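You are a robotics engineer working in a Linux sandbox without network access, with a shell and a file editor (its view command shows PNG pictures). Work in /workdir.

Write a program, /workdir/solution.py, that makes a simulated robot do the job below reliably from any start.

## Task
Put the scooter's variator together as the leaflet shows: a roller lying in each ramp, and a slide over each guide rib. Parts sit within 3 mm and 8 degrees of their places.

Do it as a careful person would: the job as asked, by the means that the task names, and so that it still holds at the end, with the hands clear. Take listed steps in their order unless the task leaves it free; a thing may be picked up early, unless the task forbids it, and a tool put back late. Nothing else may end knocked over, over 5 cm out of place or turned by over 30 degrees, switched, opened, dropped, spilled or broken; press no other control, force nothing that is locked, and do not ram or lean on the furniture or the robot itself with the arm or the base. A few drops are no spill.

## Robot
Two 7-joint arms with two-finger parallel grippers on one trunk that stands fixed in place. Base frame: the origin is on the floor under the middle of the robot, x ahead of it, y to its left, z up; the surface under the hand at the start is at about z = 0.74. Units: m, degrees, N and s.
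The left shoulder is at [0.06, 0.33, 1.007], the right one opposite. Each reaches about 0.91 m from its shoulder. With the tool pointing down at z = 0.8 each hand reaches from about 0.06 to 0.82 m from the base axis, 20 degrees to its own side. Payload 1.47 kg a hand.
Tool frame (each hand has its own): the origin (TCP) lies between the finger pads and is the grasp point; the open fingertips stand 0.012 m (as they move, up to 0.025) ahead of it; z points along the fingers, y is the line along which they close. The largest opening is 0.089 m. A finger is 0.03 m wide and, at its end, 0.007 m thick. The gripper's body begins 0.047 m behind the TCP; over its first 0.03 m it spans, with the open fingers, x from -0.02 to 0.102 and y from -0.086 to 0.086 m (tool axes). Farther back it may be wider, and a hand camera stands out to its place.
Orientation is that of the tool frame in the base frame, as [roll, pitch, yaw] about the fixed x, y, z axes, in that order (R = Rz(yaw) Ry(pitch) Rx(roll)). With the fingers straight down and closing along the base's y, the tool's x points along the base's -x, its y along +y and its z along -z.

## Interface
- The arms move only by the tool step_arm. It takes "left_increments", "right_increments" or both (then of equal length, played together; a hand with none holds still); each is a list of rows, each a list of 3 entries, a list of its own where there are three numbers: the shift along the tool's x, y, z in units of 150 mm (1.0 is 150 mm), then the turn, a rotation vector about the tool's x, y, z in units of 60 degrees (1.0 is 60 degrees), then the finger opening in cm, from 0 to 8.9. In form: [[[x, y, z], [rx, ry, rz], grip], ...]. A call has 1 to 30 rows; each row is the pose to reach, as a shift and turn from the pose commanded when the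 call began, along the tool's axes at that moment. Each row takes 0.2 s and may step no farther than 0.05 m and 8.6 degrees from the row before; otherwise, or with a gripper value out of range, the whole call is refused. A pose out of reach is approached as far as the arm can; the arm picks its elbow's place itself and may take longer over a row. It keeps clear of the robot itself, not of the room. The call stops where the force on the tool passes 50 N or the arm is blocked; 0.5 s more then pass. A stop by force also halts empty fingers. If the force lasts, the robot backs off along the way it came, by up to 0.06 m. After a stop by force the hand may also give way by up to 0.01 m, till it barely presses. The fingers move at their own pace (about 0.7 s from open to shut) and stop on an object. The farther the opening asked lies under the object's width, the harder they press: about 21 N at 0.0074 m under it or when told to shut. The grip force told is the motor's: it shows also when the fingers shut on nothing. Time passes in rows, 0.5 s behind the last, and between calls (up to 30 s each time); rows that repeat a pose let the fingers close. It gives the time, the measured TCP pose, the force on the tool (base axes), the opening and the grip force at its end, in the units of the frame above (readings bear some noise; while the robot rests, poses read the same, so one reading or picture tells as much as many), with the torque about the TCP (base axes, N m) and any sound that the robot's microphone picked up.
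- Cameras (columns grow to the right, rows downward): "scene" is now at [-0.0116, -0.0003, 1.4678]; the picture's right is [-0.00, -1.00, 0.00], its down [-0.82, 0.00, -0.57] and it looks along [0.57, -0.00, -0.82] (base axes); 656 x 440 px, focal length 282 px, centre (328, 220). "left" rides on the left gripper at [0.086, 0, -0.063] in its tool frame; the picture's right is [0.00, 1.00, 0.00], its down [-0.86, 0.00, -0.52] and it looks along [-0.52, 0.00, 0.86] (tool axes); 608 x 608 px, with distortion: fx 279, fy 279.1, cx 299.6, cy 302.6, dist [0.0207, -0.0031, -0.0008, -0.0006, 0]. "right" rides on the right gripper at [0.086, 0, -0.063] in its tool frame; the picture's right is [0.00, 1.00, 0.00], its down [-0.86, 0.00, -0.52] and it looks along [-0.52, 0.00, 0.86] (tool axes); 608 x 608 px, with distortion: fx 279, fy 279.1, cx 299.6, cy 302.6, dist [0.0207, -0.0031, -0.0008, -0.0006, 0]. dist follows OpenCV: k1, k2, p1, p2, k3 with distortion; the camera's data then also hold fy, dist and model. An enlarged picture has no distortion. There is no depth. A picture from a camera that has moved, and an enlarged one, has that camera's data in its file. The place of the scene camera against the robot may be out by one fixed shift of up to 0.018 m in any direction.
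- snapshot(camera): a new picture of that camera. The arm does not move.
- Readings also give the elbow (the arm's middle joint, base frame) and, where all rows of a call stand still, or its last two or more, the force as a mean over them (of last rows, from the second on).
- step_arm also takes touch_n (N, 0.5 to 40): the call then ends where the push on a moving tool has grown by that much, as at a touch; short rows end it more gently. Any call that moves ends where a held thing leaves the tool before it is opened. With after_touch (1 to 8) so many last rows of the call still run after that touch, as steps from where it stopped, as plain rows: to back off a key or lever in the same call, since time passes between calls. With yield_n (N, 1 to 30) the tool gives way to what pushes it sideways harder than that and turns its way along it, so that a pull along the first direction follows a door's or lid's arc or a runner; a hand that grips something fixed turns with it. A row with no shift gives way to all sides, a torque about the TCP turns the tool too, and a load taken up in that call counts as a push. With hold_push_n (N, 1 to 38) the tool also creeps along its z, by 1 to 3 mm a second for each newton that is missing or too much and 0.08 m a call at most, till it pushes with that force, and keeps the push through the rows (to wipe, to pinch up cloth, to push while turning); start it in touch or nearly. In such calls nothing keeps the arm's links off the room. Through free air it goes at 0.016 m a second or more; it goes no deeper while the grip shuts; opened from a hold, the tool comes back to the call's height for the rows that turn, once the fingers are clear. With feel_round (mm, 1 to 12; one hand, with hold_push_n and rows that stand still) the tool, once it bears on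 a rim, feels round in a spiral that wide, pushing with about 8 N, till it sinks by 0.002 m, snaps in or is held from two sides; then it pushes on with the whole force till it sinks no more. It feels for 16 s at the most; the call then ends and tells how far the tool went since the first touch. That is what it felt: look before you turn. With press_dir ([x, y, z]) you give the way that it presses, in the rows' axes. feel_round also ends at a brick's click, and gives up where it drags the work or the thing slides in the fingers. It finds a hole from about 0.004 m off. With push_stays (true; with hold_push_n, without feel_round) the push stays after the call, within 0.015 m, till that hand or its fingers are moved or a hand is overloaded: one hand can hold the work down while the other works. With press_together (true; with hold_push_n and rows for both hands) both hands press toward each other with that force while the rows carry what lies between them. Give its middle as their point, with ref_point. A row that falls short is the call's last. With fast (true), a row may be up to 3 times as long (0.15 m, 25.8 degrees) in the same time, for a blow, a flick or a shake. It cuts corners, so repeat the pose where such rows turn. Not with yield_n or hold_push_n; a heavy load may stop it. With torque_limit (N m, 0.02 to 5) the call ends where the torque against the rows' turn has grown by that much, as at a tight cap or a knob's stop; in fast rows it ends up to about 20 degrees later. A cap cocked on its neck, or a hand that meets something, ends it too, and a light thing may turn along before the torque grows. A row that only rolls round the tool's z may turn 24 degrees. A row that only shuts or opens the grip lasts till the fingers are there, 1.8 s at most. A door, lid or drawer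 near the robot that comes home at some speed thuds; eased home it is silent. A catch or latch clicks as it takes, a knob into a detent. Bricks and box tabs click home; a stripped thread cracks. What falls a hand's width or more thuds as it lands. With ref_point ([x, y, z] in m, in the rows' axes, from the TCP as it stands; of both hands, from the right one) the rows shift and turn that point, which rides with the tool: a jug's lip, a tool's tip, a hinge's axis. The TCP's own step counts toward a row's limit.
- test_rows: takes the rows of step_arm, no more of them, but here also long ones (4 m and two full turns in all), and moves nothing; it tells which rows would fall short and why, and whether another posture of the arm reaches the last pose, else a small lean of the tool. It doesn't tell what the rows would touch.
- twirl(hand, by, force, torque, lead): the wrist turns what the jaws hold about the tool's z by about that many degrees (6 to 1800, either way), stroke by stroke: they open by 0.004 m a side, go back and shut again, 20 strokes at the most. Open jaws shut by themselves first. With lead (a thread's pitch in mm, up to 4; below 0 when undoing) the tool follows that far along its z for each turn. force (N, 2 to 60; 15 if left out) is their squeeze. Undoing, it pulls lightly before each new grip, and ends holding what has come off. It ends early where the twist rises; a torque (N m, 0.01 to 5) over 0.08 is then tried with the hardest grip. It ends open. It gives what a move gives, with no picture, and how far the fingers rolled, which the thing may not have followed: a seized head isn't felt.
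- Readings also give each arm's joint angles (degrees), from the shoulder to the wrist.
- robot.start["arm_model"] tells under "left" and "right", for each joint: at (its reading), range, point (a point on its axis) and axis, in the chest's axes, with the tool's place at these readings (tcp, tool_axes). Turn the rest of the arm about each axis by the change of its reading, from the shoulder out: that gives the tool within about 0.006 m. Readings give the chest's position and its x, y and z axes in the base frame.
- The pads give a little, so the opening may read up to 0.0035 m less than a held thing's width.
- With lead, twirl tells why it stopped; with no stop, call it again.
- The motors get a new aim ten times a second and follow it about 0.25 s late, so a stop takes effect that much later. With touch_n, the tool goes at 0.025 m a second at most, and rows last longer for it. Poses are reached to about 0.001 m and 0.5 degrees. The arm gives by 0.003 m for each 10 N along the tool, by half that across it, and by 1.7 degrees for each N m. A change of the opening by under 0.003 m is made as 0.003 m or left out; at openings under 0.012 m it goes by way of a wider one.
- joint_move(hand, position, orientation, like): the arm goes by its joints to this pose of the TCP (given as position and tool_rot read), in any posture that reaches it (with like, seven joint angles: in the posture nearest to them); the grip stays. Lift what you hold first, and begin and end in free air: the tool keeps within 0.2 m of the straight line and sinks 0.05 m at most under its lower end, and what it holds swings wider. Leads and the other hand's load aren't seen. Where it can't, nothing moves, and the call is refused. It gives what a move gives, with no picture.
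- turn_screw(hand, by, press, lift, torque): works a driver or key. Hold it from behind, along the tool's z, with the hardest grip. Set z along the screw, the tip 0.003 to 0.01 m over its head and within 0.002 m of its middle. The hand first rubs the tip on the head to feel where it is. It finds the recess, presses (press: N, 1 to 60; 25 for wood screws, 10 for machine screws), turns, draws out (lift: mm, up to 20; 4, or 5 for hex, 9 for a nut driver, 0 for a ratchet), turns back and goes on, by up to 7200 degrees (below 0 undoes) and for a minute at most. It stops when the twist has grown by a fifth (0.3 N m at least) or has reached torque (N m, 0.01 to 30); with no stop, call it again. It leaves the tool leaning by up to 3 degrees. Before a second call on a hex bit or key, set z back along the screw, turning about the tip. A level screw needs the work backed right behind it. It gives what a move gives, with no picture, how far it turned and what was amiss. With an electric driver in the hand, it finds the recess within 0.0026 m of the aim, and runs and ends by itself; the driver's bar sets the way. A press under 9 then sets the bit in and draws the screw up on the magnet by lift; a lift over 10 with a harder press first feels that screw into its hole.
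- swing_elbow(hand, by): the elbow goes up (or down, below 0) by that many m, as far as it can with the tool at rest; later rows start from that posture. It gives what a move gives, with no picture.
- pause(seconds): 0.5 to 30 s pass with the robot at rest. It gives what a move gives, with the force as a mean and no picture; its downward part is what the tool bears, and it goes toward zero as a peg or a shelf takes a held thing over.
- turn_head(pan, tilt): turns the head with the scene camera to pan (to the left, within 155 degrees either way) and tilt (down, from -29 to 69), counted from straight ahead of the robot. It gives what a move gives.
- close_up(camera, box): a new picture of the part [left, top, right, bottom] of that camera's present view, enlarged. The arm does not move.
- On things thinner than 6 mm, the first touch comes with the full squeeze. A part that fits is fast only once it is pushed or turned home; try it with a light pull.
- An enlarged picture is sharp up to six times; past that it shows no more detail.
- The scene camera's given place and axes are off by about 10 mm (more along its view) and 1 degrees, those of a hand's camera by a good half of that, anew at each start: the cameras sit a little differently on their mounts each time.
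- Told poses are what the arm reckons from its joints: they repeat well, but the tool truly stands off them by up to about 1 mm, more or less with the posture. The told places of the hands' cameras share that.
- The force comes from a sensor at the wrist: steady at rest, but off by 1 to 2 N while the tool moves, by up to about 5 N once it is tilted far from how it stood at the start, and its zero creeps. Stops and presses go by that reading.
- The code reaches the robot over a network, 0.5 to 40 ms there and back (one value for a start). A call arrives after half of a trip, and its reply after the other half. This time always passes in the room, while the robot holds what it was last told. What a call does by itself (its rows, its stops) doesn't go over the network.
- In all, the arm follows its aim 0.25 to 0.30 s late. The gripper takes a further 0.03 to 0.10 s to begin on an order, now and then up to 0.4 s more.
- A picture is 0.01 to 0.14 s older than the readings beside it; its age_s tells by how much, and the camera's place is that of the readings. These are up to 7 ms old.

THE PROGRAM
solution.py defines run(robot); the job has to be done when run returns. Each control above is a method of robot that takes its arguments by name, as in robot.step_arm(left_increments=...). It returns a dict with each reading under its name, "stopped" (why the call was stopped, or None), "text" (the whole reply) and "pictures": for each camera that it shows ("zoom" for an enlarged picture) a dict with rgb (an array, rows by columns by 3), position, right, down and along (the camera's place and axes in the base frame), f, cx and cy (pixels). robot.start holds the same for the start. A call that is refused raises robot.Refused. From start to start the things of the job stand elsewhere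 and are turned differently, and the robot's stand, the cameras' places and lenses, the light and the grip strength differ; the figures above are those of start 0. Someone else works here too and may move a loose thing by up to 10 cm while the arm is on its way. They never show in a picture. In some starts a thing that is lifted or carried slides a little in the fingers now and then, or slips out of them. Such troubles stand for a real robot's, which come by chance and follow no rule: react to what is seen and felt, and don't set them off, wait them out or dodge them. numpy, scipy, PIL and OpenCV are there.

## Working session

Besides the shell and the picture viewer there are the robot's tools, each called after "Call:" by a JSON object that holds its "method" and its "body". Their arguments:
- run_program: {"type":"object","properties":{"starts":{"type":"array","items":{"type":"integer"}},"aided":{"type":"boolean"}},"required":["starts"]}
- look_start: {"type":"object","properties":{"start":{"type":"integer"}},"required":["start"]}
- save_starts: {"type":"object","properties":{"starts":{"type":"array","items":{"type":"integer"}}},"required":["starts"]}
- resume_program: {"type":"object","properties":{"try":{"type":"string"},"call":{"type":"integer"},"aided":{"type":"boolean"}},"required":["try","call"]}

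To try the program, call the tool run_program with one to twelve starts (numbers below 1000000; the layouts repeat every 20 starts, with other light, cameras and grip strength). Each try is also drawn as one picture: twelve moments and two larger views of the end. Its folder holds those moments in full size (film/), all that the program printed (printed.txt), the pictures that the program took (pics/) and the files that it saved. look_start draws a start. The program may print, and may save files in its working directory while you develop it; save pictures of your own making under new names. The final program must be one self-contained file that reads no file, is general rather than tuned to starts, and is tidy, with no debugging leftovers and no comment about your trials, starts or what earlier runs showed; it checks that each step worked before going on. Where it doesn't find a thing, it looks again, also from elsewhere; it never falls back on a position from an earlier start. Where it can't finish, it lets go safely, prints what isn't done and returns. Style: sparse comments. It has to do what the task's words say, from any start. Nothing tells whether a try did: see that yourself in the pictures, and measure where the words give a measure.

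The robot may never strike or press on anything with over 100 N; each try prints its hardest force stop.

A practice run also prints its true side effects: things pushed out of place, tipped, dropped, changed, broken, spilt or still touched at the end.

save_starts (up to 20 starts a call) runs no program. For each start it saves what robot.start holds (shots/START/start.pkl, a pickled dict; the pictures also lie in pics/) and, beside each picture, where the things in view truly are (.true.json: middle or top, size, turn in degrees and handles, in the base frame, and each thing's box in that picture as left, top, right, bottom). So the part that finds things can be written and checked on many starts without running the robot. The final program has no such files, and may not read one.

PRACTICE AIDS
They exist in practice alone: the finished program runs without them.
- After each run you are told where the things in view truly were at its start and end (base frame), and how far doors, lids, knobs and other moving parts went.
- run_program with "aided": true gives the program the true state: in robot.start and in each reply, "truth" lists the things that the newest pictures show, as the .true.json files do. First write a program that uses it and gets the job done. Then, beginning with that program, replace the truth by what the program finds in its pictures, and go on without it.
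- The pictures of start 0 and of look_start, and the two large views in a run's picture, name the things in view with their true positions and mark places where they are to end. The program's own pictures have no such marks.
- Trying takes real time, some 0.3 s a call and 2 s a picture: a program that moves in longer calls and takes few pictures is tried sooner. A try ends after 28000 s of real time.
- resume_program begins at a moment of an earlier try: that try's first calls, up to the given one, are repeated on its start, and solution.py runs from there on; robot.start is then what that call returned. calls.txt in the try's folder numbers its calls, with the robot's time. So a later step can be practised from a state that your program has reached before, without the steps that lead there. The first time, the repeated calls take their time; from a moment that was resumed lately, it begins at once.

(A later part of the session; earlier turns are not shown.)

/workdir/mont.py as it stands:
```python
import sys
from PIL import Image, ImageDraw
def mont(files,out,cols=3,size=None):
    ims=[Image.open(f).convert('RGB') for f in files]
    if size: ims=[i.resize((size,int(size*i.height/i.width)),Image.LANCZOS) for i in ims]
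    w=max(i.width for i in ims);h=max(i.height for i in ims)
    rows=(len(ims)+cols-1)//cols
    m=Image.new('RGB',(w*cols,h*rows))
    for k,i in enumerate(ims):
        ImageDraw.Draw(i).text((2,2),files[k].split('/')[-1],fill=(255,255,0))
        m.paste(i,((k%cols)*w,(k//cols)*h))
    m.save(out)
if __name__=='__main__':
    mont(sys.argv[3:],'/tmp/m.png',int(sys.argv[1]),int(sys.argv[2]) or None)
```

```bash
cd /workdir; for r in 49 27 24 39; do echo == $r; grep -E "FAULT|note Plate" runs/029_start$r/log.txt | sed 's/  */ /g' | cut -c1-120 | head -6; done; grep -E "plan take|SEATED|TROUBLE|LOOSE" runs/029_start39/log.txt | sed 's/  */ /g' | cut -c1-125 | awk '!/note/ || !s[$1]++' | head -70
```

```text
== 49
[178 c53] FAULT twist 2.2
[183 c53] note Plate r0.29 a65.8 z51.45 zaxis-123.4/0.3 yaw2.1 SEATED
== 27
[205 c63] FAULT twist 2.2
[213 c66] note Plate r0.37 a5.6 z52.11 zaxis144.9/0.1 yaw-117.7 LOOSE
[216 c67] note Plate r0.39 a-2.9 z51.26 zaxis127.4/0.4 yaw2.2 SEATED
[272 c79] note Plate r0.14 a-61.5 z52.12 zaxis95.6/0.1 yaw-116.4 LOOSE
[275 c81] note Plate r0.18 a-90.9 z52.18 zaxis87.3/0.1 yaw-116.4 LOOSE
[291 c123] note Plate r0.21 a72.7 z51.22 zaxis67.5/0.1 yaw0.1 SEATED
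== 24
[212 c65] FAULT twist -5.0
[220 c68] note Plate r0.08 a145.2 z52.06 zaxis77.4/0.0 yaw-125.3 LOOSE
[223 c70] note Plate r0.20 a131.9 z52.16 zaxis87.0/0.0 yaw-5.3 LOOSE
[239 c106] note Plate r0.14 a12.4 z51.41 zaxis86.1/0.3 yaw0.2 SEATED
== 39
[940 c135] FAULT twist 2.2
[948 c138] note Plate r0.14 a19.1 z52.14 zaxis-89.9/0.1 yaw2.4 LOOSE
[951 c141] note Plate r0.16 a45.5 z52.91 zaxis-95.1/0.1 yaw122.4 LOOSE
[967 c190] note Plate r0.15 a-42.7 z51.30 zaxis65.7/0.4 yaw-0.1 SEATED
[38 c34] plan take a sleeve cost2.3 1.9s right [ 398.8 -354.1 792.1] yaw-64 tilt-0 roll0 w24 open36.0 clr6.0
[54 c35] note Sleeve r0.10 a-117.1 z29.28 zaxis-108.2/0.6 yaw-5.0 SEATED
[56 c36] plan take a roller cost3.6 0.7s right [ 285.9 -101.7 770.9] yaw-112 tilt-15 roll0 w14 open26.0 clr4.4
[72 c37] note Roller r25.96 a-150.8 z39.22 zaxis120.1/89.9 yaw-149.9 SEATED
[74 c38] plan take a roller cost2.7 0.7s right [317.1 46.9 774.4] yaw-121 tilt0 roll0 w14 open26.0 clr6.0
[90 c40] note Roller r25.97 a149.2 z39.23 zaxis59.9/90.0 yaw149.9 SEATED
[93 c41] plan take a roller cost2.9 0.5s left [492.4 169.4 782.9] yaw-205 tilt-0 roll-0 w14 open26.0 clr6.0
[117 c44] plan take a roller cost3.1 0.6s left [390.7 261.9 771.1] yaw-223 tilt-15 roll-0 w14 open26.0 clr4.6
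[141 c46] plan take a roller cost2.5 0.6s left [303.6 28.1 774.4] yaw-255 tilt-0 roll0 w14 open26.0 clr6.0
[165 c49] plan take a roller cost2.5 0.5s left [453.1 308.4 774.2] yaw-232 tilt-0 roll0 w14 open26.0 clr6.0
[189 c51] plan take a roller cost2.6 0.4s left [590.6 287.7 774. ] yaw-210 tilt-0 roll-0 w14 open26.0 clr6.0
[213 c53] plan take a roller cost2.5 0.4s left [565.6 299.5 774.9] yaw-210 tilt-0 roll-0 w14 open26.0 clr6.0
[237 c56] plan take a roller cost2.6 0.3s left [637.2 268.2 775.1] yaw-195 tilt-0 roll0 w14 open26.0 clr6.0
[261 c59] plan take a roller cost2.4 0.7s left [356.5 29.2 774.7] yaw-255 tilt-0 roll-0 w14 open26.0 clr6.0
[285 c61] plan take a roller cost3.2 0.5s left [404.3 298.5 770.4] yaw-210 tilt-15 roll0 w14 open26.0 clr3.9
[309 c63] plan take a roller cost2.4 0.5s left [430.4 285.7 774.6] yaw-225 tilt-0 roll-0 w14 open26.0 clr6.0
[333 c66] plan take a roller cost2.8 0.4s left [499.7 257.2 773.8] yaw-180 tilt0 roll-0 w14 open26.0 clr6.0
[357 c68] plan take a roller cost2.5 0.4s left [526.2 284.4 774.4] yaw-210 tilt-0 roll0 w14 open26.0 clr6.0
[381 c70] plan take a roller cost2.4 0.4s left [470.3 263.8 774. ] yaw-225 tilt-0 roll0 w14 open26.0 clr6.0
[405 c73] plan take a roller cost2.4 0.4s left [489.3 301.5 774.4] yaw-210 tilt-0 roll-0 w14 open26.0 clr6.0
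[429 c75] plan take a roller cost2.5 0.3s left [614.8 319.9 774.4] yaw-210 tilt-0 roll0 w14 open26.0 clr6.0
[453 c78] plan take a roller cost3.1 0.7s left [301.2 82.4 771.1] yaw-270 tilt-15 roll0 w14 open26.0 clr4.6
[477 c80] plan take a roller cost2.5 0.5s left [592. 221.7 774.8] yaw-254 tilt-0 roll0 w14 open26.0 clr6.0
[493 c81] note Roller r26.01 a30.2 z39.24 zaxis-60.7/88.9 yaw29.3 SEATED
[495 c82] plan take a roller cost2.7 0.3s left [667.9 338.4 774. ] yaw-210 tilt-0 roll-0 w14 open26.0 clr6.0
[519 c85] plan take a roller cost2.5 0.3s left [651.5 302.4 774.8] yaw-210 tilt-0 roll0 w14 open26.0 clr6.0
[543 c87] plan take a roller cost2.8 0.4s left [685.8 407.9 773.8] yaw-226 tilt-0 roll0 w14 open26.0 clr6.0
[567 c89] plan take a roller cost2.6 0.3s left [690.2 298.2 774.5] yaw60 tilt-0 roll0 w14 open26.0 clr5.2
[583 c91] note Roller r25.90 a-29.2 z39.19 zaxis-120.3/89.0 yaw-30.3 SEATED
[585 c92] plan take a roller cost2.8 0.4s left [700.8 371.2 773.9] yaw-240 tilt-0 roll-0 w14 open26.0 clr6.0
[609 c95] plan take a roller cost2.5 0.3s left [632.4 355.7 774.4] yaw-210 tilt-0 roll-0 w14 open26.0 clr6.0
[633 c97] plan take a roller cost2.8 0.4s left [418.1 338.1 774.5] yaw-210 tilt-0 roll0 w14 open26.0 clr6.0
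[659 c100] plan take a roller cost3.3 0.4s left [384.7 403.3 770.2] yaw-225 tilt-15 roll-0 w14 open26.0 clr3.8
[683 c103] plan take a roller cost2.8 0.3s left [685.7 277.2 775.2] yaw-134 tilt0 roll-0 w14 open26.0 clr6.0
[707 c105] plan take a roller cost3.1 0.2s left [400. 376.4 774.1] yaw-195 tilt-0 roll0 w14 open26.0 clr6.0
[734 c108] plan take a roller cost2.8 0.2s left [306.3 640. 774.2] yaw-120 tilt0 roll0 w14 open26.0 clr6.0
[760 c112] plan take a roller cost3.0 0.3s left [318.5 559.5 774.7] yaw-180 tilt-0 roll0 w14 open26.0 clr6.0
[787 c115] plan take a roller cost3.9 0.3s left [ 300.3 -267.8 774.4] yaw90 tilt-0 roll0 w14 open26.0 clr6.0
[807 c117] note Roller r26.12 a-89.8 z39.17 zaxis-178.6/89.6 yaw-88.6 SEATED
[809 c118] plan take a roller cost2.7 0.3s left [686.7 479.4 774.7] yaw-225 tilt-0 roll-0 w14 open26.0 clr6.0
[833 c120] plan take a roller cost2.6 0.3s left [701.7 441.4 774. ] yaw-240 tilt-0 roll0 w14 open26.0 clr6.0
[857 c123] plan take a roller cost2.5 0.2s left [580.7 339.3 774.2] yaw-195 tilt-0 roll0 w14 open26.0 clr6.0
[881 c125] plan take a roller cost2.5 0.4s left [560. 245.9 774.2] yaw-225 tilt-0 roll-0 w14 open26.0 clr6.0
[908 c129] plan take a roller cost3.5 0.8s right [303.8 -99.9 774.6] yaw-76 tilt0 roll0 w14 open26.0 clr6.0
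[924 c130] note Roller r25.93 a90.0 z39.37 zaxis0.7/90.1 yaw90.7 SEATED
[926 c131] note Sleeve r0.02 a159.1 z29.22 zaxis-176.7/0.2 yaw0.0 SEATED
[928 c134] plan take a ramp plate cost0.4 0.3s right [366. -50.2 771.1] yaw-38 tilt0 roll0 w28 open40.0 clr4.9
[948 c138] note Plate r0.14 a19.1 z52.14 zaxis-89.9/0.1 yaw2.4 LOOSE
[951 c141] note Plate r0.16 a45.5 z52.91 zaxis-95.1/0.1 yaw122.4 LOOSE
[951 c188] plan take a ramp plate cost14.5 47.6s right [487.2 -34.5 820.7] yaw-88 tilt-0 roll0 w28 open40.0 clr4.9
[967 c190] note Plate r0.15 a-42.7 z51.30 zaxis65.7/0.4 yaw-0.1 SEATED
[969 c191] plan take a slide cost0.9 0.0s right [ 397.5 -246.7 783. ] yaw-189 tilt-0 roll-0 w17.7 open29.7 clr6.0
[992 c196] note Slide r38.68 a-119.5 z58.66 zaxis-119.9/27.1 yaw-120.5 LOOSE
[995 c198] note Slide r38.59 a-119.4 z58.88 zaxis-119.8/27.0 yaw-120.4 LOOSE
[995 c199] plan take a slide cost2.0 0.5s right [487.7 -84.4 821.4] yaw-90 tilt27 roll-0 w17.7 open29.7 clr6.0
[1011 c201] note Slide r40.34 a-120.3 z53.80 zaxis-126.3/1.9 yaw-119.5 SEATED
[1013 c203] plan take a slide cost29.1 1.3s right [ 394.5 -125.3 768.8] yaw-170 tilt-0 roll-0 w17 open25.0 clr3.7
[1031 c205] plan take a slide cost12.9 0.2s right [288.9 -13.8 765.3] yaw-240 tilt60 roll-0 w17.7 open29.7 clr2.0
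[1086 c214] note Slide r40.35 a-120.1 z53.65 zaxis-123.9/0.2 yaw-120.4 SEATED
[1088 c215] plan take a slide cost0.3 0.1s right [320.7 -0.5 773.5] yaw-225 tilt-0 roll-0 w17.7 open29.7 clr6.0
[1104 c217] note Slide r40.18 a120.1 z53.68 zaxis-68.6/0.9 yaw120.1 SEATED
[1107 c219] plan take a slide cost2.2 0.3s left [573.4 -15.4 775.7] yaw40 tilt-0 roll0 w17.7 open29.7 clr3.9
[1125 c221] note Slide r40.06 a0.2 z53.77 zaxis110.0/0.1 yaw0.1 SEATED
[1127 c224] note Slide r40.44 a-120.0 z53.76 zaxis-116.6/0.8 yaw-120.2 SEATED
```

```bash
cd /workdir; L=runs/029_start39/log.txt; grep -E "calibrate|measure_h" $L | cut -c1-170; grep -E "calibrate" runs/025_start39/log.txt; awk -F'[][ ]' '$2>=93 && $2<=116 || $2>=975 && $2<=992' $L | sed 's/  */ /g' | cut -c1-130; awk -F'[][ ]' '$2>=1031 && $2<=1086' $L | grep -E "feel|plan put|plan take" | sed 's/  */ /g' | cut -c1-110; python3 mont.py 4 340 $(ls runs/029_start39/f1[0-3]?_insp.jpg | head -8)
```

```text
[14 c6] calibrate True [-4.   1.   1.5] [-0.2  0.2  0.1]
[16 c8] measure_housing [486.4 -35.2 739. ] 30.0 white[187.9 170.  146.2] [195.7 176.7 154.3]
[26 c9] calibrate True [ 9.6 -1.9  0.8] [ 0.1 -0.2  0.6]
[28 c11] measure_housing [486.8 -35.1 739.2] 30.0 white[191.8 170.  140.6] [195.7 176.7 154.3]
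[14 c8] calibrate True [-4.   1.1  1.5] [-0.1  0.2  0.1]
[26 c12] calibrate True [ 9.4 -1.6  1.2] [ 0.3 -0.2  0.5]
[93 c41] examine Roller [484.3 173.3 756.1] up[0.0, 1.0, 0.0] yaw155 s0.90 c1.0 d [-0.6 0. 0. ] 
[93 c41] plan take a roller cost2.9 0.5s left [492.4 169.4 782.9] yaw-205 tilt-0 roll-0 w14 open26.0 clr6.0
[95 c41] close_i s0.90 c1.0 d [0.1 0.3 0.2] [ 0. -0. -0.1]
[97 c41] feel left0.0 err[-0.1 -0. 0.1] F[0.0, 0.1, 0.1] q[ 30. 16. -9. 131. 5. 33. -8.]
[98 c41] set_opening 6 gap13.9 F[0.1, -0.1, 0.2] sq24.8
[100 c41] inspect s0.69 c0.8 d [ 0. -0.2 -0.2] [ 0. -0. 0.]
[100 c41] inspect held [-9.4 0.1 26.5]
[100 c41] plan put a roller down cost0.6 0.0s [475.2 -12.6 811.3] yaw-240 tilt15 roll0 seatTrue clr1.8
[102 c42] inspect s0.28 c0.6 d [ 0.6 -0.9 1.5] [-0. -0. 0.]
[102 c42] inspect held [-9.4 0.1 26.5]
[102 c42] plan put a roller down cost0.2 0.0s [475.2 -12.6 811.3] yaw-240 tilt15 roll0 seatTrue clr1.8
[103 c42] inspect s0.46 c0.5 d [-0.5 0.2 -0. ] [-0. -0. -0.]
[103 c42] inspect held [-9.4 0.1 26.5]
[103 c42] plan put a roller down cost0.2 0.0s [475.2 -12.6 811.3] yaw-240 tilt15 roll0 seatTrue clr1.8
[104 c42] inspect s0.32 c0.6 d [ 0.3 -0.4 0.3] [-0. -0. 0.]
[104 c42] inspect held [-9.4 0.1 26.5]
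[104 c42] plan put a roller down cost0.2 0.0s [475.2 -12.6 811.3] yaw-240 tilt15 roll0 seatTrue clr1.8
[105 c42] inspect s0.37 c0.6 d [ 0.6 -1. 1.4] [-0. -0. 0.]
[105 c42] inspect held [-9.4 0.1 26.5]
[105 c42] plan put a roller down cost0.2 0.0s [475.2 -12.6 811.3] yaw-240 tilt15 roll0 seatTrue clr1.8
[106 c42] inspect s0.47 c0.6 d [-0.5 0.2 -0.3] [-0. -0. -0.]
[106 c42] inspect held [-9.4 0.1 26.5]
[106 c42] plan put a roller down cost15.0 0.0s [303.2 27.9 774.6] yaw-255 tilt-0 roll0 seatFalse clr10.4
[108 c42] inspect s0.75 c0.8 d [0. 0. 0.] [-0. -0. 0.]
[108 c42] inspect held [-9.4 0.1 26.5]
[108 c42] plan put a roller down cost14.2 0.0s [303.1 27.8 774.6] yaw-255 tilt-0 roll0 seatFalse clr10.4
[110 c42] feel left0.0 err[-0.5 0.1 0.2] F[-0.2, 0.1, 0.2] q[ 41. 7. 10. 146. -3. 28. -22.]
[111 c42] set_opening 16.4 gap15.8 F[-0.1, 0.1, 0.1] sq0.1
[113 c42] plan look there cost4.8 0.0s left [304.5 14.9 865. ] yaw-260 tilt0 roll0
[115 c43] examine Roller [301. 36.9 747.8] up[0.0, 1.0, -0.01] yaw105 s0.96 c1.0 d [ 0.4 0. -0.3] 
[115 c43] plan look there cost4.8 0.0s left [395.5 258.1 865. ] yaw-220 tilt0 roll0
[976 c191] inspect s0.71 c0.3 d [-0.6 0.2 -0.9] [0.1 0.7 0. ]
[976 c191] inspect s0.70 c0.3 d [-0.6 0.2 -0.9] [0.1 0.6 0. ]
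[976 c191] inspect held [-1.5 -0.1 26.9]
[976 c191] plan put a slide down cost0.6 0.0s [487.4 -73.2 819.4] yaw-90 tilt1 roll0 seatTrue clr3.9
[978 c192] inspect s0.68 c1.0 d [-0.6 -2.5 -2.9] [1.8 0. 0. ]
[978 c192] inspect s0.67 c1.0 d [-0.6 -2.2 -2.5] [ 1.6 -0. 0. ]
[978 c192] inspect held [-4. -0.7 29.8]
[979 c193] refit_h s0.83 d [ 0.8 0.9 -0.3] [-0.1 -0. 0. ]
[979 c193] plan put a slide down cost0.1 0.0s [488. -69.7 822.2] yaw-90 tilt-1 roll0 seatTrue clr6.6
[981 c193] inspect s0.62 c1.0 d [-0. -0.4 -0.3] [ 0. 0. -0.]
[981 c193] inspect s0.62 c1.0 d [-0. -0.4 -0.4] [-0. 0. -0.]
[981 c193] inspect held [-4.4 -0.7 30.1]
[982 c194] refit_h s0.86 d [ 0.5 0.7 -0.5] [-0.1 -0. -0. ]
[982 c194] plan put a slide down cost0.1 0.0s [487.7 -69.5 822.3] yaw-90 tilt-1 roll0 seatTrue clr6.9
[984 c194] feel left2.1 err[-0.5 -0.1 2. ] F[-1.7, 0.1, 4.0] q[ 13. 18. 19. 120. -10. 44. -51.]
[985 c194] set_opening 20.099999999999998 gap19.5 F[-0.2, 0.7, -0.6] sq0.1
[989 c194] confirm s0.28 c1.0 d [ 0.3 0. -0. ] [-0. 1.1 0.2]
[989 c194] plan look there cost5.6 0.0s right [490.9 -52.5 909.2] yaw-100 tilt0 roll0
[991 c195] refit_h s0.72 d [ 0.7 0.5 -0.5] [-0.1 -0. 0.1]
[992 c195] confirm s0.27 c1.0 d [-0. 0. 0.] [-0. -0.3 -2.3]
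[992 c196] examine Slide [487.6 -73.3 797.3] up[-0.45, -0.0, 0.89] yaw-90 s0.83 c1.0 d [0.6 1.2 5. ] 
[992 c196] note Slide r38.68 a-119.5 z58.66 zaxis-119.9/27.1 yaw-120.5 LOOSE
[992 c196] plan look there cost5.6 0.0s right [491.5 -51.3 914.2] yaw-100 tilt0 roll0
[1031 c205] plan take a slide cost12.9 0.2s right [288.9 -13.8 765.3] yaw-240 tilt60 roll-0 w17.7 open29.7 clr
[1037 c205] feel left0.0 err[-0.3 -0.1 0.4] F[-0.1, 1.1, -1.0] q[ 75. 39. 1. 110. -38. 84. 159.]
[1040 c205] plan put a slide down cost3.0 0.0s [469.9 -24.5 819.2] yaw-210 tilt-30 roll0 seatTrue clr1.2
[1043 c206] plan put a slide down cost2.2 0.0s [470.5 -24.6 819.5] yaw-211 tilt-29 roll-0 seatTrue clr1.2
[1045 c206] feel left3.2 err[-0.3 -0.2 3.1] F[-3.1, -2.6, 5.8] q[ 24. 30. 3. 102. 25. 67. 44.]
[1049 c207] plan put a slide down cost2.2 0.0s [470.8 -25.1 818.9] yaw-210 tilt-29 roll-0 seatTrue clr1.2
[1051 c207] feel left3.3 err[-0.4 0. 3.3] F[-1.9, -0.5, 6.3] q[ 24. 30. 4. 102. 24. 67. 44.]
[1055 c207] plan put a slide down cost4.6 0.0s [504. -25.2 819.2] yaw29 tilt-29 roll-0 seatTrue clr1.2
[1059 c209] plan put a slide down cost3.5 0.0s [503.3 -25.4 819.1] yaw30 tilt-29 roll-0 seatTrue clr1.2
[1061 c209] feel left3.7 err[-0.8 0.1 3.6] F[-1.7, -0.9, 4.8] q[ 29. 16. -1. 134. -47. -1. -135.]
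[1065 c209] plan put a slide down cost8.5 0.0s [470. -25.4 819. ] yaw-210 tilt-29 roll-0 seatTrue clr1.2
[1069 c210] plan put a slide down cost7.2 0.0s [470.3 -24.7 819.2] yaw-211 tilt-29 roll-0 seatTrue clr1.2
[1071 c210] feel left3.1 err[-0.6 -0.2 3.1] F[-4.0, -2.0, 7.4] q[ 20. 30. 8. 102. 22. 66. 46.]
[1075 c211] plan put a slide down cost15.9 0.0s [332.8 -13.6 772.5] yaw-225 tilt-29 roll-0 seatFalse clr5.2
[1077 c211] plan put a slide down cost15.2 0.0s [333. -13.9 772.7] yaw-225 tilt-29 roll-0 seatFalse clr5.4
[1079 c211] feel left0.0 err[-0.3 0.4 0.5] F[-0.3, 1.0, -0.2] q[ 24. 16. 14. 136. 41. 39. 49.]
```

View /tmp/m.png

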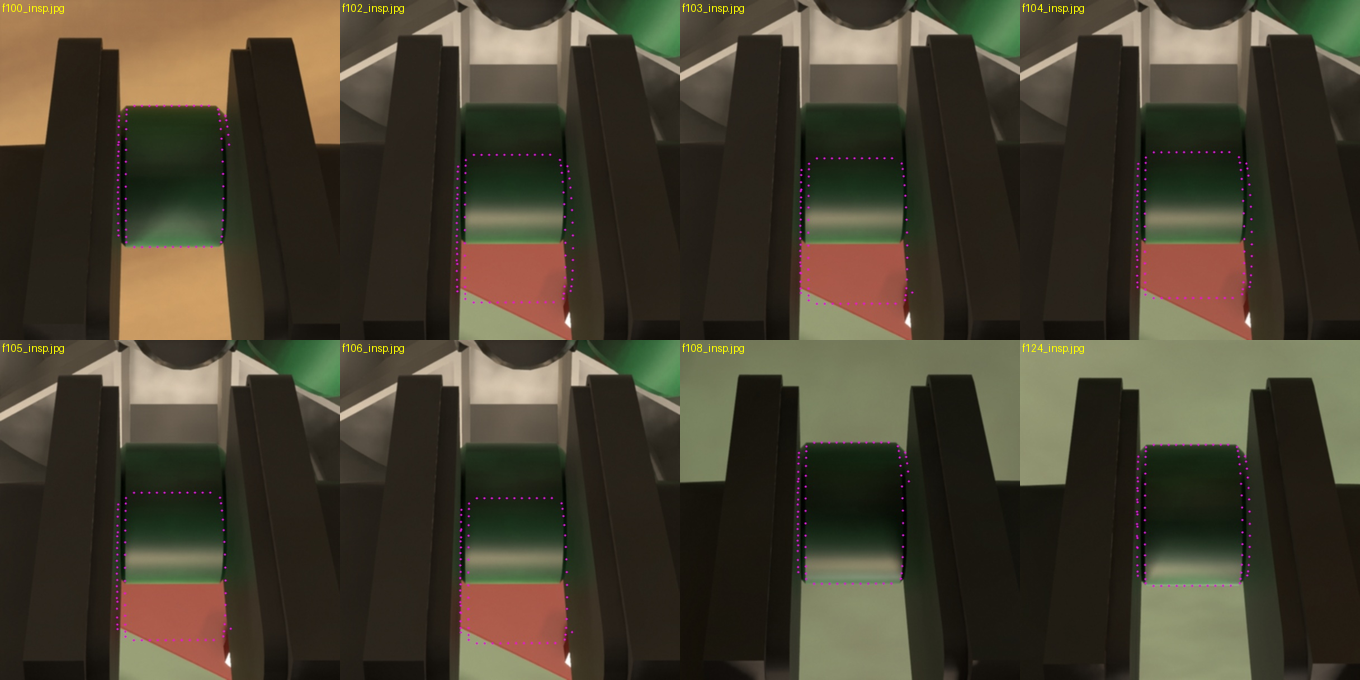

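```bash
cd /workdir/dev; ls -la; cat mk.sh; wc -l *.py
```

```text
total 388
drwxr-xr-x 3 agent agent  4096 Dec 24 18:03 .
drwxr-xr-x 7 agent agent  4096 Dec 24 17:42 ..
-rw-r--r-- 1 agent agent   666 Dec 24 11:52 B.py
-rw-r--r-- 1 agent agent  1145 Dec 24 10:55 L.py
-rw-r--r-- 1 agent agent     2 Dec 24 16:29 N
-rw-r--r-- 1 agent agent  2054 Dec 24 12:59 S.py
-rw-r--r-- 1 agent agent  2397 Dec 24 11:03 a_base.py
-rw-r--r-- 1 agent agent  6666 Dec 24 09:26 a_motion.py
-rw-r--r-- 1 agent agent 14931 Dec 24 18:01 b_shapes.py
-rw-r--r-- 1 agent agent  2529 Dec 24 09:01 base0.py
-rw-r--r-- 1 agent agent 13567 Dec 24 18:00 c_vision.py
-rw-r--r-- 1 agent agent  3777 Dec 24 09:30 cal.pkl
-rw-r--r-- 1 agent agent 12258 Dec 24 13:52 d_arm.py
-rw-r--r-- 1 agent agent   684 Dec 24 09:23 ds.py
-rw-r--r-- 1 agent agent  1525 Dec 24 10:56 e1.py
-rw-r--r-- 1 agent agent  1406 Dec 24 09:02 e2.py
-rw-r--r-- 1 agent agent  2256 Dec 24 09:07 e3.py
-rw-r--r-- 1 agent agent  1583 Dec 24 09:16 e4.py
-rw-r--r-- 1 agent agent  2836 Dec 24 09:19 e5.py
-rw-r--r-- 1 agent agent 21446 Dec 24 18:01 e_plan.py
-rw-r--r-- 1 agent agent 21003 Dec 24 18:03 f_task.py
-rw-r--r-- 1 agent agent   922 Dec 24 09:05 g1.py
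-rw-r--r-- 1 agent agent   797 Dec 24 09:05 g2.py
-rw-r--r-- 1 agent agent  2131 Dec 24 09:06 g3.py
-rw-r--r-- 1 agent agent  1983 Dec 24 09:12 g4.py
-rw-r--r-- 1 agent agent  1405 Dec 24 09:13 g5.py
-rw-r--r-- 1 agent agent  1212 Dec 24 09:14 g6.py
-rw-r--r-- 1 agent agent  1199 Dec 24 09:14 g7.py
-rw-r--r-- 1 agent agent  1665 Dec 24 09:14 g8.py
-rw-r--r-- 1 agent agent  3719 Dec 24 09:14 g9.py
-rw-r--r-- 1 agent agent  4584 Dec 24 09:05 geo.py
-rw-r--r-- 1 agent agent  1261 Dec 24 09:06 h.pkl
-rw-r--r-- 1 agent agent  2678 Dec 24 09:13 h2.pkl
-rw-r--r-- 1 agent agent  3480 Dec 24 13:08 mc.py
-rwxr-xr-x 1 agent agent   210 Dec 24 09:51 mk.sh
drwxr-xr-x 2 agent agent  4096 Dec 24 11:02 old
-rw-r--r-- 1 agent agent  1742 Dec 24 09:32 scal.pkl
-rw-r--r-- 1 agent agent   143 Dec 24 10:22 sub.py
-rw-r--r-- 1 agent agent  1762 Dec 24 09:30 t1.py
-rw-r--r-- 1 agent agent   611 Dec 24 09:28 t2.py
-rw-r--r-- 1 agent agent   297 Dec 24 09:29 t3.py
-rw-r--r-- 1 agent agent  1008 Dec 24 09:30 t4.py
-rw-r--r-- 1 agent agent  1766 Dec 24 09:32 t5.py
-rw-r--r-- 1 agent agent  1047 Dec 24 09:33 t6.py
-rw-r--r-- 1 agent agent  1853 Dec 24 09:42 t7.py
-rw-r--r-- 1 agent agent   676 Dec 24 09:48 t8.py
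-rw-r--r-- 1 agent agent   644 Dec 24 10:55 u1.py
-rw-r--r-- 1 agent agent   910 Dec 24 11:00 u2.py
-rw-r--r-- 1 agent agent   753 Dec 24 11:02 u3.py
-rw-r--r-- 1 agent agent    94 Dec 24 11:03 u4.py
-rw-r--r-- 1 agent agent   684 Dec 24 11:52 v1.py
-rw-r--r-- 1 agent agent   827 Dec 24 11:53 v2.py
-rw-r--r-- 1 agent agent   367 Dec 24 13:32 v3.py
-rw-r--r-- 1 agent agent   430 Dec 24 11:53 v4.py
-rw-r--r-- 1 agent agent  1159 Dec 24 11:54 v5.py
-rw-r--r-- 1 agent agent   886 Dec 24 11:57 v6.py
-rw-r--r-- 1 agent agent   795 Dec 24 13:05 v7.py
-rw-r--r-- 1 agent agent   760 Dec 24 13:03 v8.py
-rw-r--r-- 1 agent agent   698 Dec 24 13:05 v9.py
-rw-r--r-- 1 agent agent   702 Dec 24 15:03 w1.py
-rw-r--r-- 1 agent agent   776 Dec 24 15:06 w2.py
-rw-r--r-- 1 agent agent   758 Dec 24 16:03 w3.py
-rw-r--r-- 1 agent agent  6227 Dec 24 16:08 x_debug.py
-rw-r--r-- 1 agent agent  1022 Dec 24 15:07 x_exp.py
-rw-r--r-- 1 agent agent   844 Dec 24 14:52 x_exp0.py
-rw-r--r-- 1 agent agent  1299 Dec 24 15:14 x_fault.py
-rw-r--r-- 1 agent agent  1266 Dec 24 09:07 x_log.py
-rw-r--r-- 1 agent agent   906 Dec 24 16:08 x_res.py
-rw-r--r-- 1 agent agent   454 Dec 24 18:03 x_twist.py
-rw-r--r-- 1 agent agent  2339 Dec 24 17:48 y1.py
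-rw-r--r-- 1 agent agent   572 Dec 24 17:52 y2.py
-rw-r--r-- 1 agent agent  1125 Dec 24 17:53 y3.py
-rw-r--r-- 1 agent agent   953 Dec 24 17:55 y4.py
-rw-r--r-- 1 agent agent   669 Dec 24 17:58 y5.py
-rw-r--r-- 1 agent agent  1366 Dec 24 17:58 y6.py
-rw-r--r-- 1 agent agent   974 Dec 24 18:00 y7.py
#!/bin/bash
cd /workdir/dev; cat a_base.py b_shapes.py c_vision.py d_arm.py e_plan.py f_task.py "$@" > /workdir/solution.py; python3 -c "exec(open('/workdir/solution.py').read())" && wc -l /workdir/solution.py
    10 B.py
    17 L.py
    34 S.py
    97 a_base.py
   190 a_motion.py
   334 b_shapes.py
    45 base0.py
   247 c_vision.py
   258 d_arm.py
    11 ds.py
    25 e1.py
    29 e2.py
    34 e3.py
    21 e4.py
    47 e5.py
   400 e_plan.py
   432 f_task.py
    12 g1.py
    11 g2.py
    30 g3.py
    32 g4.py
    23 g5.py
    21 g6.py
    20 g7.py
    20 g8.py
    39 g9.py
    81 geo.py
    60 mc.py
     3 sub.py
    34 t1.py
    14 t2.py
     7 t3.py
    17 t4.py
    25 t5.py
    16 t6.py
    27 t7.py
    13 t8.py
    14 u1.py
    19 u2.py
    12 u3.py
     3 u4.py
    12 v1.py
    18 v2.py
     6 v3.py
    10 v4.py
    23 v5.py
    21 v6.py
    13 v7.py
    14 v8.py
    11 v9.py
    13 w1.py
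    16 w2.py
    13 w3.py
   100 x_debug.py
    17 x_exp.py
    17 x_exp0.py
    24 x_fault.py
    22 x_log.py
    22 x_res.py
     9 x_twist.py
    41 y1.py
    10 y2.py
    14 y3.py
    14 y4.py
     9 y5.py
    18 y6.py
    14 y7.py
  3285 total
Batch 026 (20,21,42,25,27,49,30,31,33,34,36,37): all OK (21: truth yaw 165 is gimbal artefact at tilt 90, checked in 027); 49 long
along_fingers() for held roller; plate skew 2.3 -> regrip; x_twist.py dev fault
```

```bash
cd /workdir/dev; cat c_vision.py
```

```text
class Picture:
    def __init__(self, data, correction, white):
        axes = Rotation.from_matrix(np.array([data["right"], data["down"], data["along"]]).T).as_matrix()
        self.told = Pose(axes, 1000 * np.array(data["position"]))
        self.eye, self.white = self.told @ correction, white
        self.f, self.centre = data["f"], vec(data["cx"], data["cy"]) - 0.5
        self.rgb = cv2.GaussianBlur(np.asarray(data["rgb"], np.float32), (0, 0), 0.8)
        self.size = vec(*self.rgb.shape[1::-1])

    def project(self, points):
        local = self.eye.local(points)
        return local[..., :2] / np.maximum(local[..., 2:], 1) * self.f + self.centre

    def shows(self, points, margin=4):
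        uv = self.project(points)
        return ((uv > margin) & (uv < self.size - margin)).all(-1)

    def scale(self, point):
        return self.f / self.eye.local(point)[2]

    def at_height(self, uv, z):
        rays = (uv - self.centre) / self.f @ self.eye.R[:, :2].T + self.eye.R[:, 2]
        return self.eye.p + rays * ((z - self.eye.p[2]) / rays[..., 2:])

    def sample(self, uv, cell=1.0):
        rgb = self.rgb if cell < 1.5 else cv2.GaussianBlur(self.rgb, (0, 0), 0.4 * cell)
        return cv2.remap(rgb, uv.astype(np.float32), None, cv2.INTER_CUBIC, borderMode=cv2.BORDER_REPLICATE)

    def colours(self, points=None):
        """Lightness and the lean toward green and toward blue, of each pixel or of the given points."""
        rgb = self.rgb if points is None else self.sample(self.project(points)[None]).clip(0)
        red, green, blue = np.moveaxis(np.log((rgb + 3) / self.white), 2, 0)
        return np.exp(green), green - 0.62 * red - 0.38 * blue, blue - green

    def colour_agreement(self, thing, others):
        points = thing.pose(0.8 * thing.shape.edges[:, :3])
        front = points + 0.5 * thing.shape.radius * unit(self.eye.p - points)
        hidden = np.any([other.hides(front, self.eye.p) for other in others], axis=0)
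        right = thing.shape.coloured(*self.colours(points))[0] & ~hidden
        return min(1, right.sum() / (1 + (~hidden).sum()) / thing.shape.fill)

    def covered(self, things, z, margin):
        """The pixels where one of the things stands before the level z."""
        rows, columns = self.rgb.shape[:2]
        points = self.at_height(np.mgrid[1:columns + 1:3, 1:rows + 1:3].T, z)
        mask = np.any([thing.hides(points.reshape(-1, 3), self.eye.p, margin) for thing in things], axis=0)
        return mask.reshape(points.shape[:2]).repeat(3, 0).repeat(3, 1)[:rows, :columns]

    def holes(self, z):
        """The pixels in dark spots about as wide as the sleeve's bore."""
        scale, light = self.scale(self.at_height(self.size / 2, z)), self.rgb.max(2) + 5
        wide, narrow = (np.ones((int(width * scale) + 1,) * 2) for width in (16, 5))
        dark = cv2.morphologyEx(light, cv2.MORPH_CLOSE, wide) > 2 * light
        return ndimage.binary_opening(dark, narrow)

    def marks(self, mask, points):
        u, v = np.moveaxis(np.clip(np.round(self.project(points)), 0, self.size - 1).astype(int), -1, 0)
        return mask[v, u] & self.shows(points, 0)

    def trace(self, edges):
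        uv = self.project(edges[:, :3])
        along = unit(self.project(edges[:, :3] + 0.01 * edges[:, 3:]) - uv)
        return uv, along, along[:, ::-1] * [-1, 1]

    def nearest_steps(self, uv, along, across, reach):
        """How many pixels across each edge the likeliest step in colour lies; nan where there is none."""
        offsets = np.arange(-np.ceil(reach) - 1, np.ceil(reach) + 1.1, 0.5)
        lines = [self.sample((uv + k * along)[:, None] + offsets[:, None] * across[:, None]) for k in (-1.5, 0, 1.5)]
        profile = sum(lines) / 3
        light = profile[:, 1:-1].mean(2) + 30
        step = norm(profile[:, 2:] - profile[:, :-2]) / light
        askew = norm(lines[0] - lines[2])[:, 1:-1] / 3 / light
        before, peak, after = step[:, :-2], step[:, 1:-1], step[:, 2:]
        found = (peak > before) & (peak >= after) & (peak > 0.025) & (askew[:, 1:-1] < 0.6 * peak)
        at = offsets[2:-2] + found * 0.25 * (before - after) / np.minimum(before - 2 * peak + after, -1e-9)
        weight = found * peak / (peak + 0.1) * np.exp(-3 * (at / reach) ** 2)
        return np.where(found.any(1), (weight * at).sum(1) / (weight.sum(1) + 1e-9), np.nan)

    def edge_field(self, uv, cell, half):
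        """The directions of edges, as doubled angles, on a grid round a pixel."""
        steps = np.arange(-half, half + 1) * cell
        patch = np.log(np.maximum(self.sample(uv + np.dstack(np.meshgrid(steps, steps)), cell), 0) + 25)
        gy, gx = np.gradient(patch, axis=(0, 1))
        field = np.dstack([(gx * gx - gy * gy).sum(2), 2 * (gx * gy).sum(2)])
        energy = (gx * gx + gy * gy).sum(2)
        field /= (0.4 * energy + 0.6 * cv2.GaussianBlur(energy, (0, 0), 2) + 0.05 ** 2)[..., None]
        return cv2.GaussianBlur(field, (0, 0), 0.8)


def match(picture, shape, point, turns, reach, others=()):
    """The shape in each of the turns, shifted on the level to where it suits the picture; best first."""
    grain = max(shape.grain, 0.8 / picture.scale(point))
    cell = grain * picture.scale(point)
    models = [Thing(shape, Pose(R, point)).edges_from(picture.eye.p, others) for R in turns]
    middle = np.vstack(models + [np.r_[point, EX]])[:, :3].mean(0)
    origin = picture.project(middle)
    half = int(abs(picture.project(np.vstack(models)[:, :3]) - origin).max(initial=0) / cell) + 2
    shift = int(reach / grain) + 1
    field = picture.edge_field(origin, cell, half + shift)
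    far = 0.08 * (np.mgrid[-shift:shift + 1, -shift:shift + 1] ** 2).sum(0) / shift ** 2
    things = []
    for R, edges in zip(turns, models):
        uv, _, across = picture.trace(edges)
        (u, v), (nx, ny) = np.round((uv - origin) / cell).astype(int).T + half, across.T
        template = np.zeros((2 * half + 1, 2 * half + 1, 2), np.float32)
        np.add.at(template, (v, u), np.c_[nx * nx - ny * ny, 2 * nx * ny])
        _, score, _, at = cv2.minMaxLoc(cv2.matchTemplate(field, template, cv2.TM_CCORR) / (len(u) + 10) - far)
        moved = picture.at_height(origin + (vec(*at) - shift) * cell, middle[2])
        things.append(Thing(shape, Pose(R, point + moved - middle), score))
    return sorted(things, key=lambda thing: -thing.score)


def refine(views, pose, reach, spread, others=(), axes=np.eye(3)):
    """Draw a pose onto the edges in views (pairs of picture and shape). spread tells how far it may shift along and
    turn about the axes. Gives the pose and the share of the edges that the pictures bear out."""
    start = pose
    hold = np.kron(np.eye(2), axes.T) / np.array(spread, float)[:, None]
    for count in range(30):
        slopes, misses, hits = [], [], []
        for picture, shape in views:
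            edges = Thing(shape, pose).edges_from(picture.eye.p, others)
            edges = edges[picture.shows(edges[:, :3])]
            if len(edges) < 15:
                return start, 0.0
            pixels = max(2.5, reach * picture.scale(pose.p))
            uv, along, across = picture.trace(edges)
            miss = picture.nearest_steps(uv, along, across, pixels)
            local = picture.eye.local(edges[:, :3])
            slope = np.c_[across, -(across * local[:, :2]).sum(1) / local[:, 2]] @ picture.eye.R.T * picture.f / local[:, 2:]
            weight = np.nan_to_num(0.5 / (1 + (miss / (0.5 * pixels)) ** 2))
            slopes.append(np.c_[slope, np.radians(np.cross(edges[:, :3] - pose.p, slope))] * weight[:, None])
            misses.append(np.nan_to_num(miss) * weight)
            hits.append(np.nan_to_num(np.exp(-0.5 * (miss / max(1, 0.18 * picture.scale(pose.p))) ** 2)))
        back = hold @ np.r_[start.p - pose.p, turn_of(start.R @ pose.R.T)]
        step = np.linalg.lstsq(np.vstack(slopes + [hold]), np.concatenate(misses + [back]), rcond=None)[0]
        pose = Pose(turn(step[3:]) @ pose.R, pose.p + step[:3])
        if count > 20 or abs(np.vstack(slopes) @ step).max() < 0.04 * pixels:
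            if pixels == 2.5:
                break
            reach *= 0.55
    return pose, np.concatenate(hits).mean()


def locate(picture, shape, point, turns, reach, spread, others=(), tries=12, axes=np.eye(3), weight=lambda thing: 1):
    best = Thing(shape, Pose(None, point))
    for count, thing in enumerate(match(picture, shape, point, turns, reach, others)[:tries]):
        thing = match(picture, shape, thing.pose.p, [thing.pose.R], 5 * shape.grain, others)[0]
        pose, score = refine([(picture, shape)], thing.pose, 3 * shape.grain, spread, others, axes)
        score *= weight(Thing(shape, pose))
        if score > best.score:
            best = Thing(shape, pose, score)
        if count >= 3 and best.score > 0.75:
            break
    return best


def is_mat(light, green, blue):
    return (between(green, 0.06, 0.33) < 0) & (blue > -0.3)


def is_wood(light, green, blue):
    return (between(green, -0.09, 0.05) < 0) & (between(blue, -0.5, -0.17) < 0)


def is_red(light, green, blue):
    return (green < -0.3) & (blue > -0.45)


def grounded(thing, eye, table, known):
    """The thing moved along the line of sight till it rests on the table or on a known thing."""
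    ray = unit(thing.pose.p - eye)
    points = thing.pose(thing.shape.edges[:, :3])
    back = np.arange(0, 90, 0.5)
    shifts = ((table - points[:, 2].min()) / ray[2] - back)[:, None] * ray
    gaps = either(*[other.distance(points + shifts[:, None]).min(1) for other in known])
    return Thing(thing.shape, thing.pose.shifted(shifts[np.argmin(back - 6 * np.minimum(gaps, -1))]), thing.score)


def detect(picture, shape, mask, level, others, ground=None):
    """The parts of one shape that account for the blobs of a mask; they lie near a level and amid the ground."""
    def own(thing):
        return thing.hides(picture.at_height(blob, level - 34), picture.eye.p, 3)

    def weight(thing):
        return picture.colour_agreement(thing, others) * (own(thing).mean() > 0.3)

    blobs = cv2.morphologyEx(mask.astype(np.uint8), cv2.MORPH_OPEN, np.ones((2, 2)))
    _, labels, stats, centres = cv2.connectedComponentsWithStats(blobs)
    found = []
    for label in range(1, len(stats)):
        middle = picture.at_height(centres[label], level)
        size = shape.radius * picture.scale(middle)
        if size < 4 or stats[label, 2:4].max() > 6 * size or stats[label, 4] < 0.12 * size ** 2:
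            continue
        if ground is not None and picture.marks(ground, middle + circle(1.6 * shape.radius, 0, 4)[:, :3]).mean() < 0.35:
            continue
        blob = np.argwhere(labels == label)[:, ::-1]
        while len(blob) >= 0.12 * size ** 2:
            thing = locate(picture, shape, picture.at_height(blob.mean(0), level), shape.turns,
                           shape.radius + 6 * (shape is SLEEVE), (10, 10, 5, 8, 8, 15), others + found, 6, weight=weight)
            if thing.score < 0.5 or not picture.shows(thing.pose(shape.edges[:, :3])).all():
                break
            found.append(thing)
            blob = blob[~own(thing)]
    return found


def on_bench(picture, shapes, table, known):
    """The parts that a picture shows beside the known things, the surest first."""
    colours = picture.colours()
    ground = is_mat(*colours) | is_wood(*colours) | is_red(*colours) | PLATE.coloured(*colours)
    free = ~picture.covered(known, table + 14, 2.5)
    paper = picture.covered([thing for thing in known if isinstance(thing.shape, Leaflet)], table, 0)
    found = []
    for shape in shapes:
        mask = shape.coloured(*colours) & free & ~(paper & (shape in (SLEEVE, SLIDE)))
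        if shape is SLEEVE:
            mask |= picture.holes(table + 38) & ~picture.covered(known, table + 28, 6)
        found += detect(picture, shape, mask, table + 14, known + found, ground)
    found.sort(key=lambda thing: -thing.score)
    return [grounded(thing.levelled(), picture.eye.p, table, known) for thing in found]


def in_housing(picture, shape, known):
    """The parts that lie astray in or on the housing, which is the first of the known things."""
    housing = known[0].pose
    if shape in (SLEEVE, PLATE):
        fits = [locate(picture, shape, housing(point), shape.turns, 25, (10, 10, 10, 15, 15, 15), known, 4)
                for point in circle(28, 56, 30)[:, :3]]
        fits = [thing.levelled() for thing in fits if known[0].distance(thing.pose(shape.edges[:, :3])).min() > -3
                and thing.distance(housing(np.linspace(45 * EZ, 70 * EZ))).min() > 3]
        return sorted(fits, key=lambda thing: thing.score)[-1:]
    level = housing.p[2] + (44 if shape is ROLLER else 58)
    rows, columns = picture.rgb.shape[:2]
    out = norm(picture.at_height(np.mgrid[:columns, :rows].T, level - 6)[..., :2] - housing.p[:2])
    free = ~picture.covered(known[shape is ROLLER:], level - 6, 1.5) & (out < (60 if shape is ROLLER else 45))
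    return [thing.levelled() for thing in detect(picture, shape, shape.coloured(*picture.colours()) & free, level, known)]


def along_fingers(picture, roller, closing):
    """A held roller's pose, shifted along the fingers to where its green ends; glare may hide its other side."""
    ahead, steps = unit(np.cross(closing, roller.p - picture.eye.p)), np.arange(-8, 23, 0.1)
    green = picture.colours(roller.p + steps[:, None] * ahead)[1][0].clip(0.2, 0.5)
    drops = np.correlate(green, np.r_[np.ones(60), np.full(20, -3)])
    return roller.shifted((steps[60 + drops.argmax()] - 9) * ahead)
```

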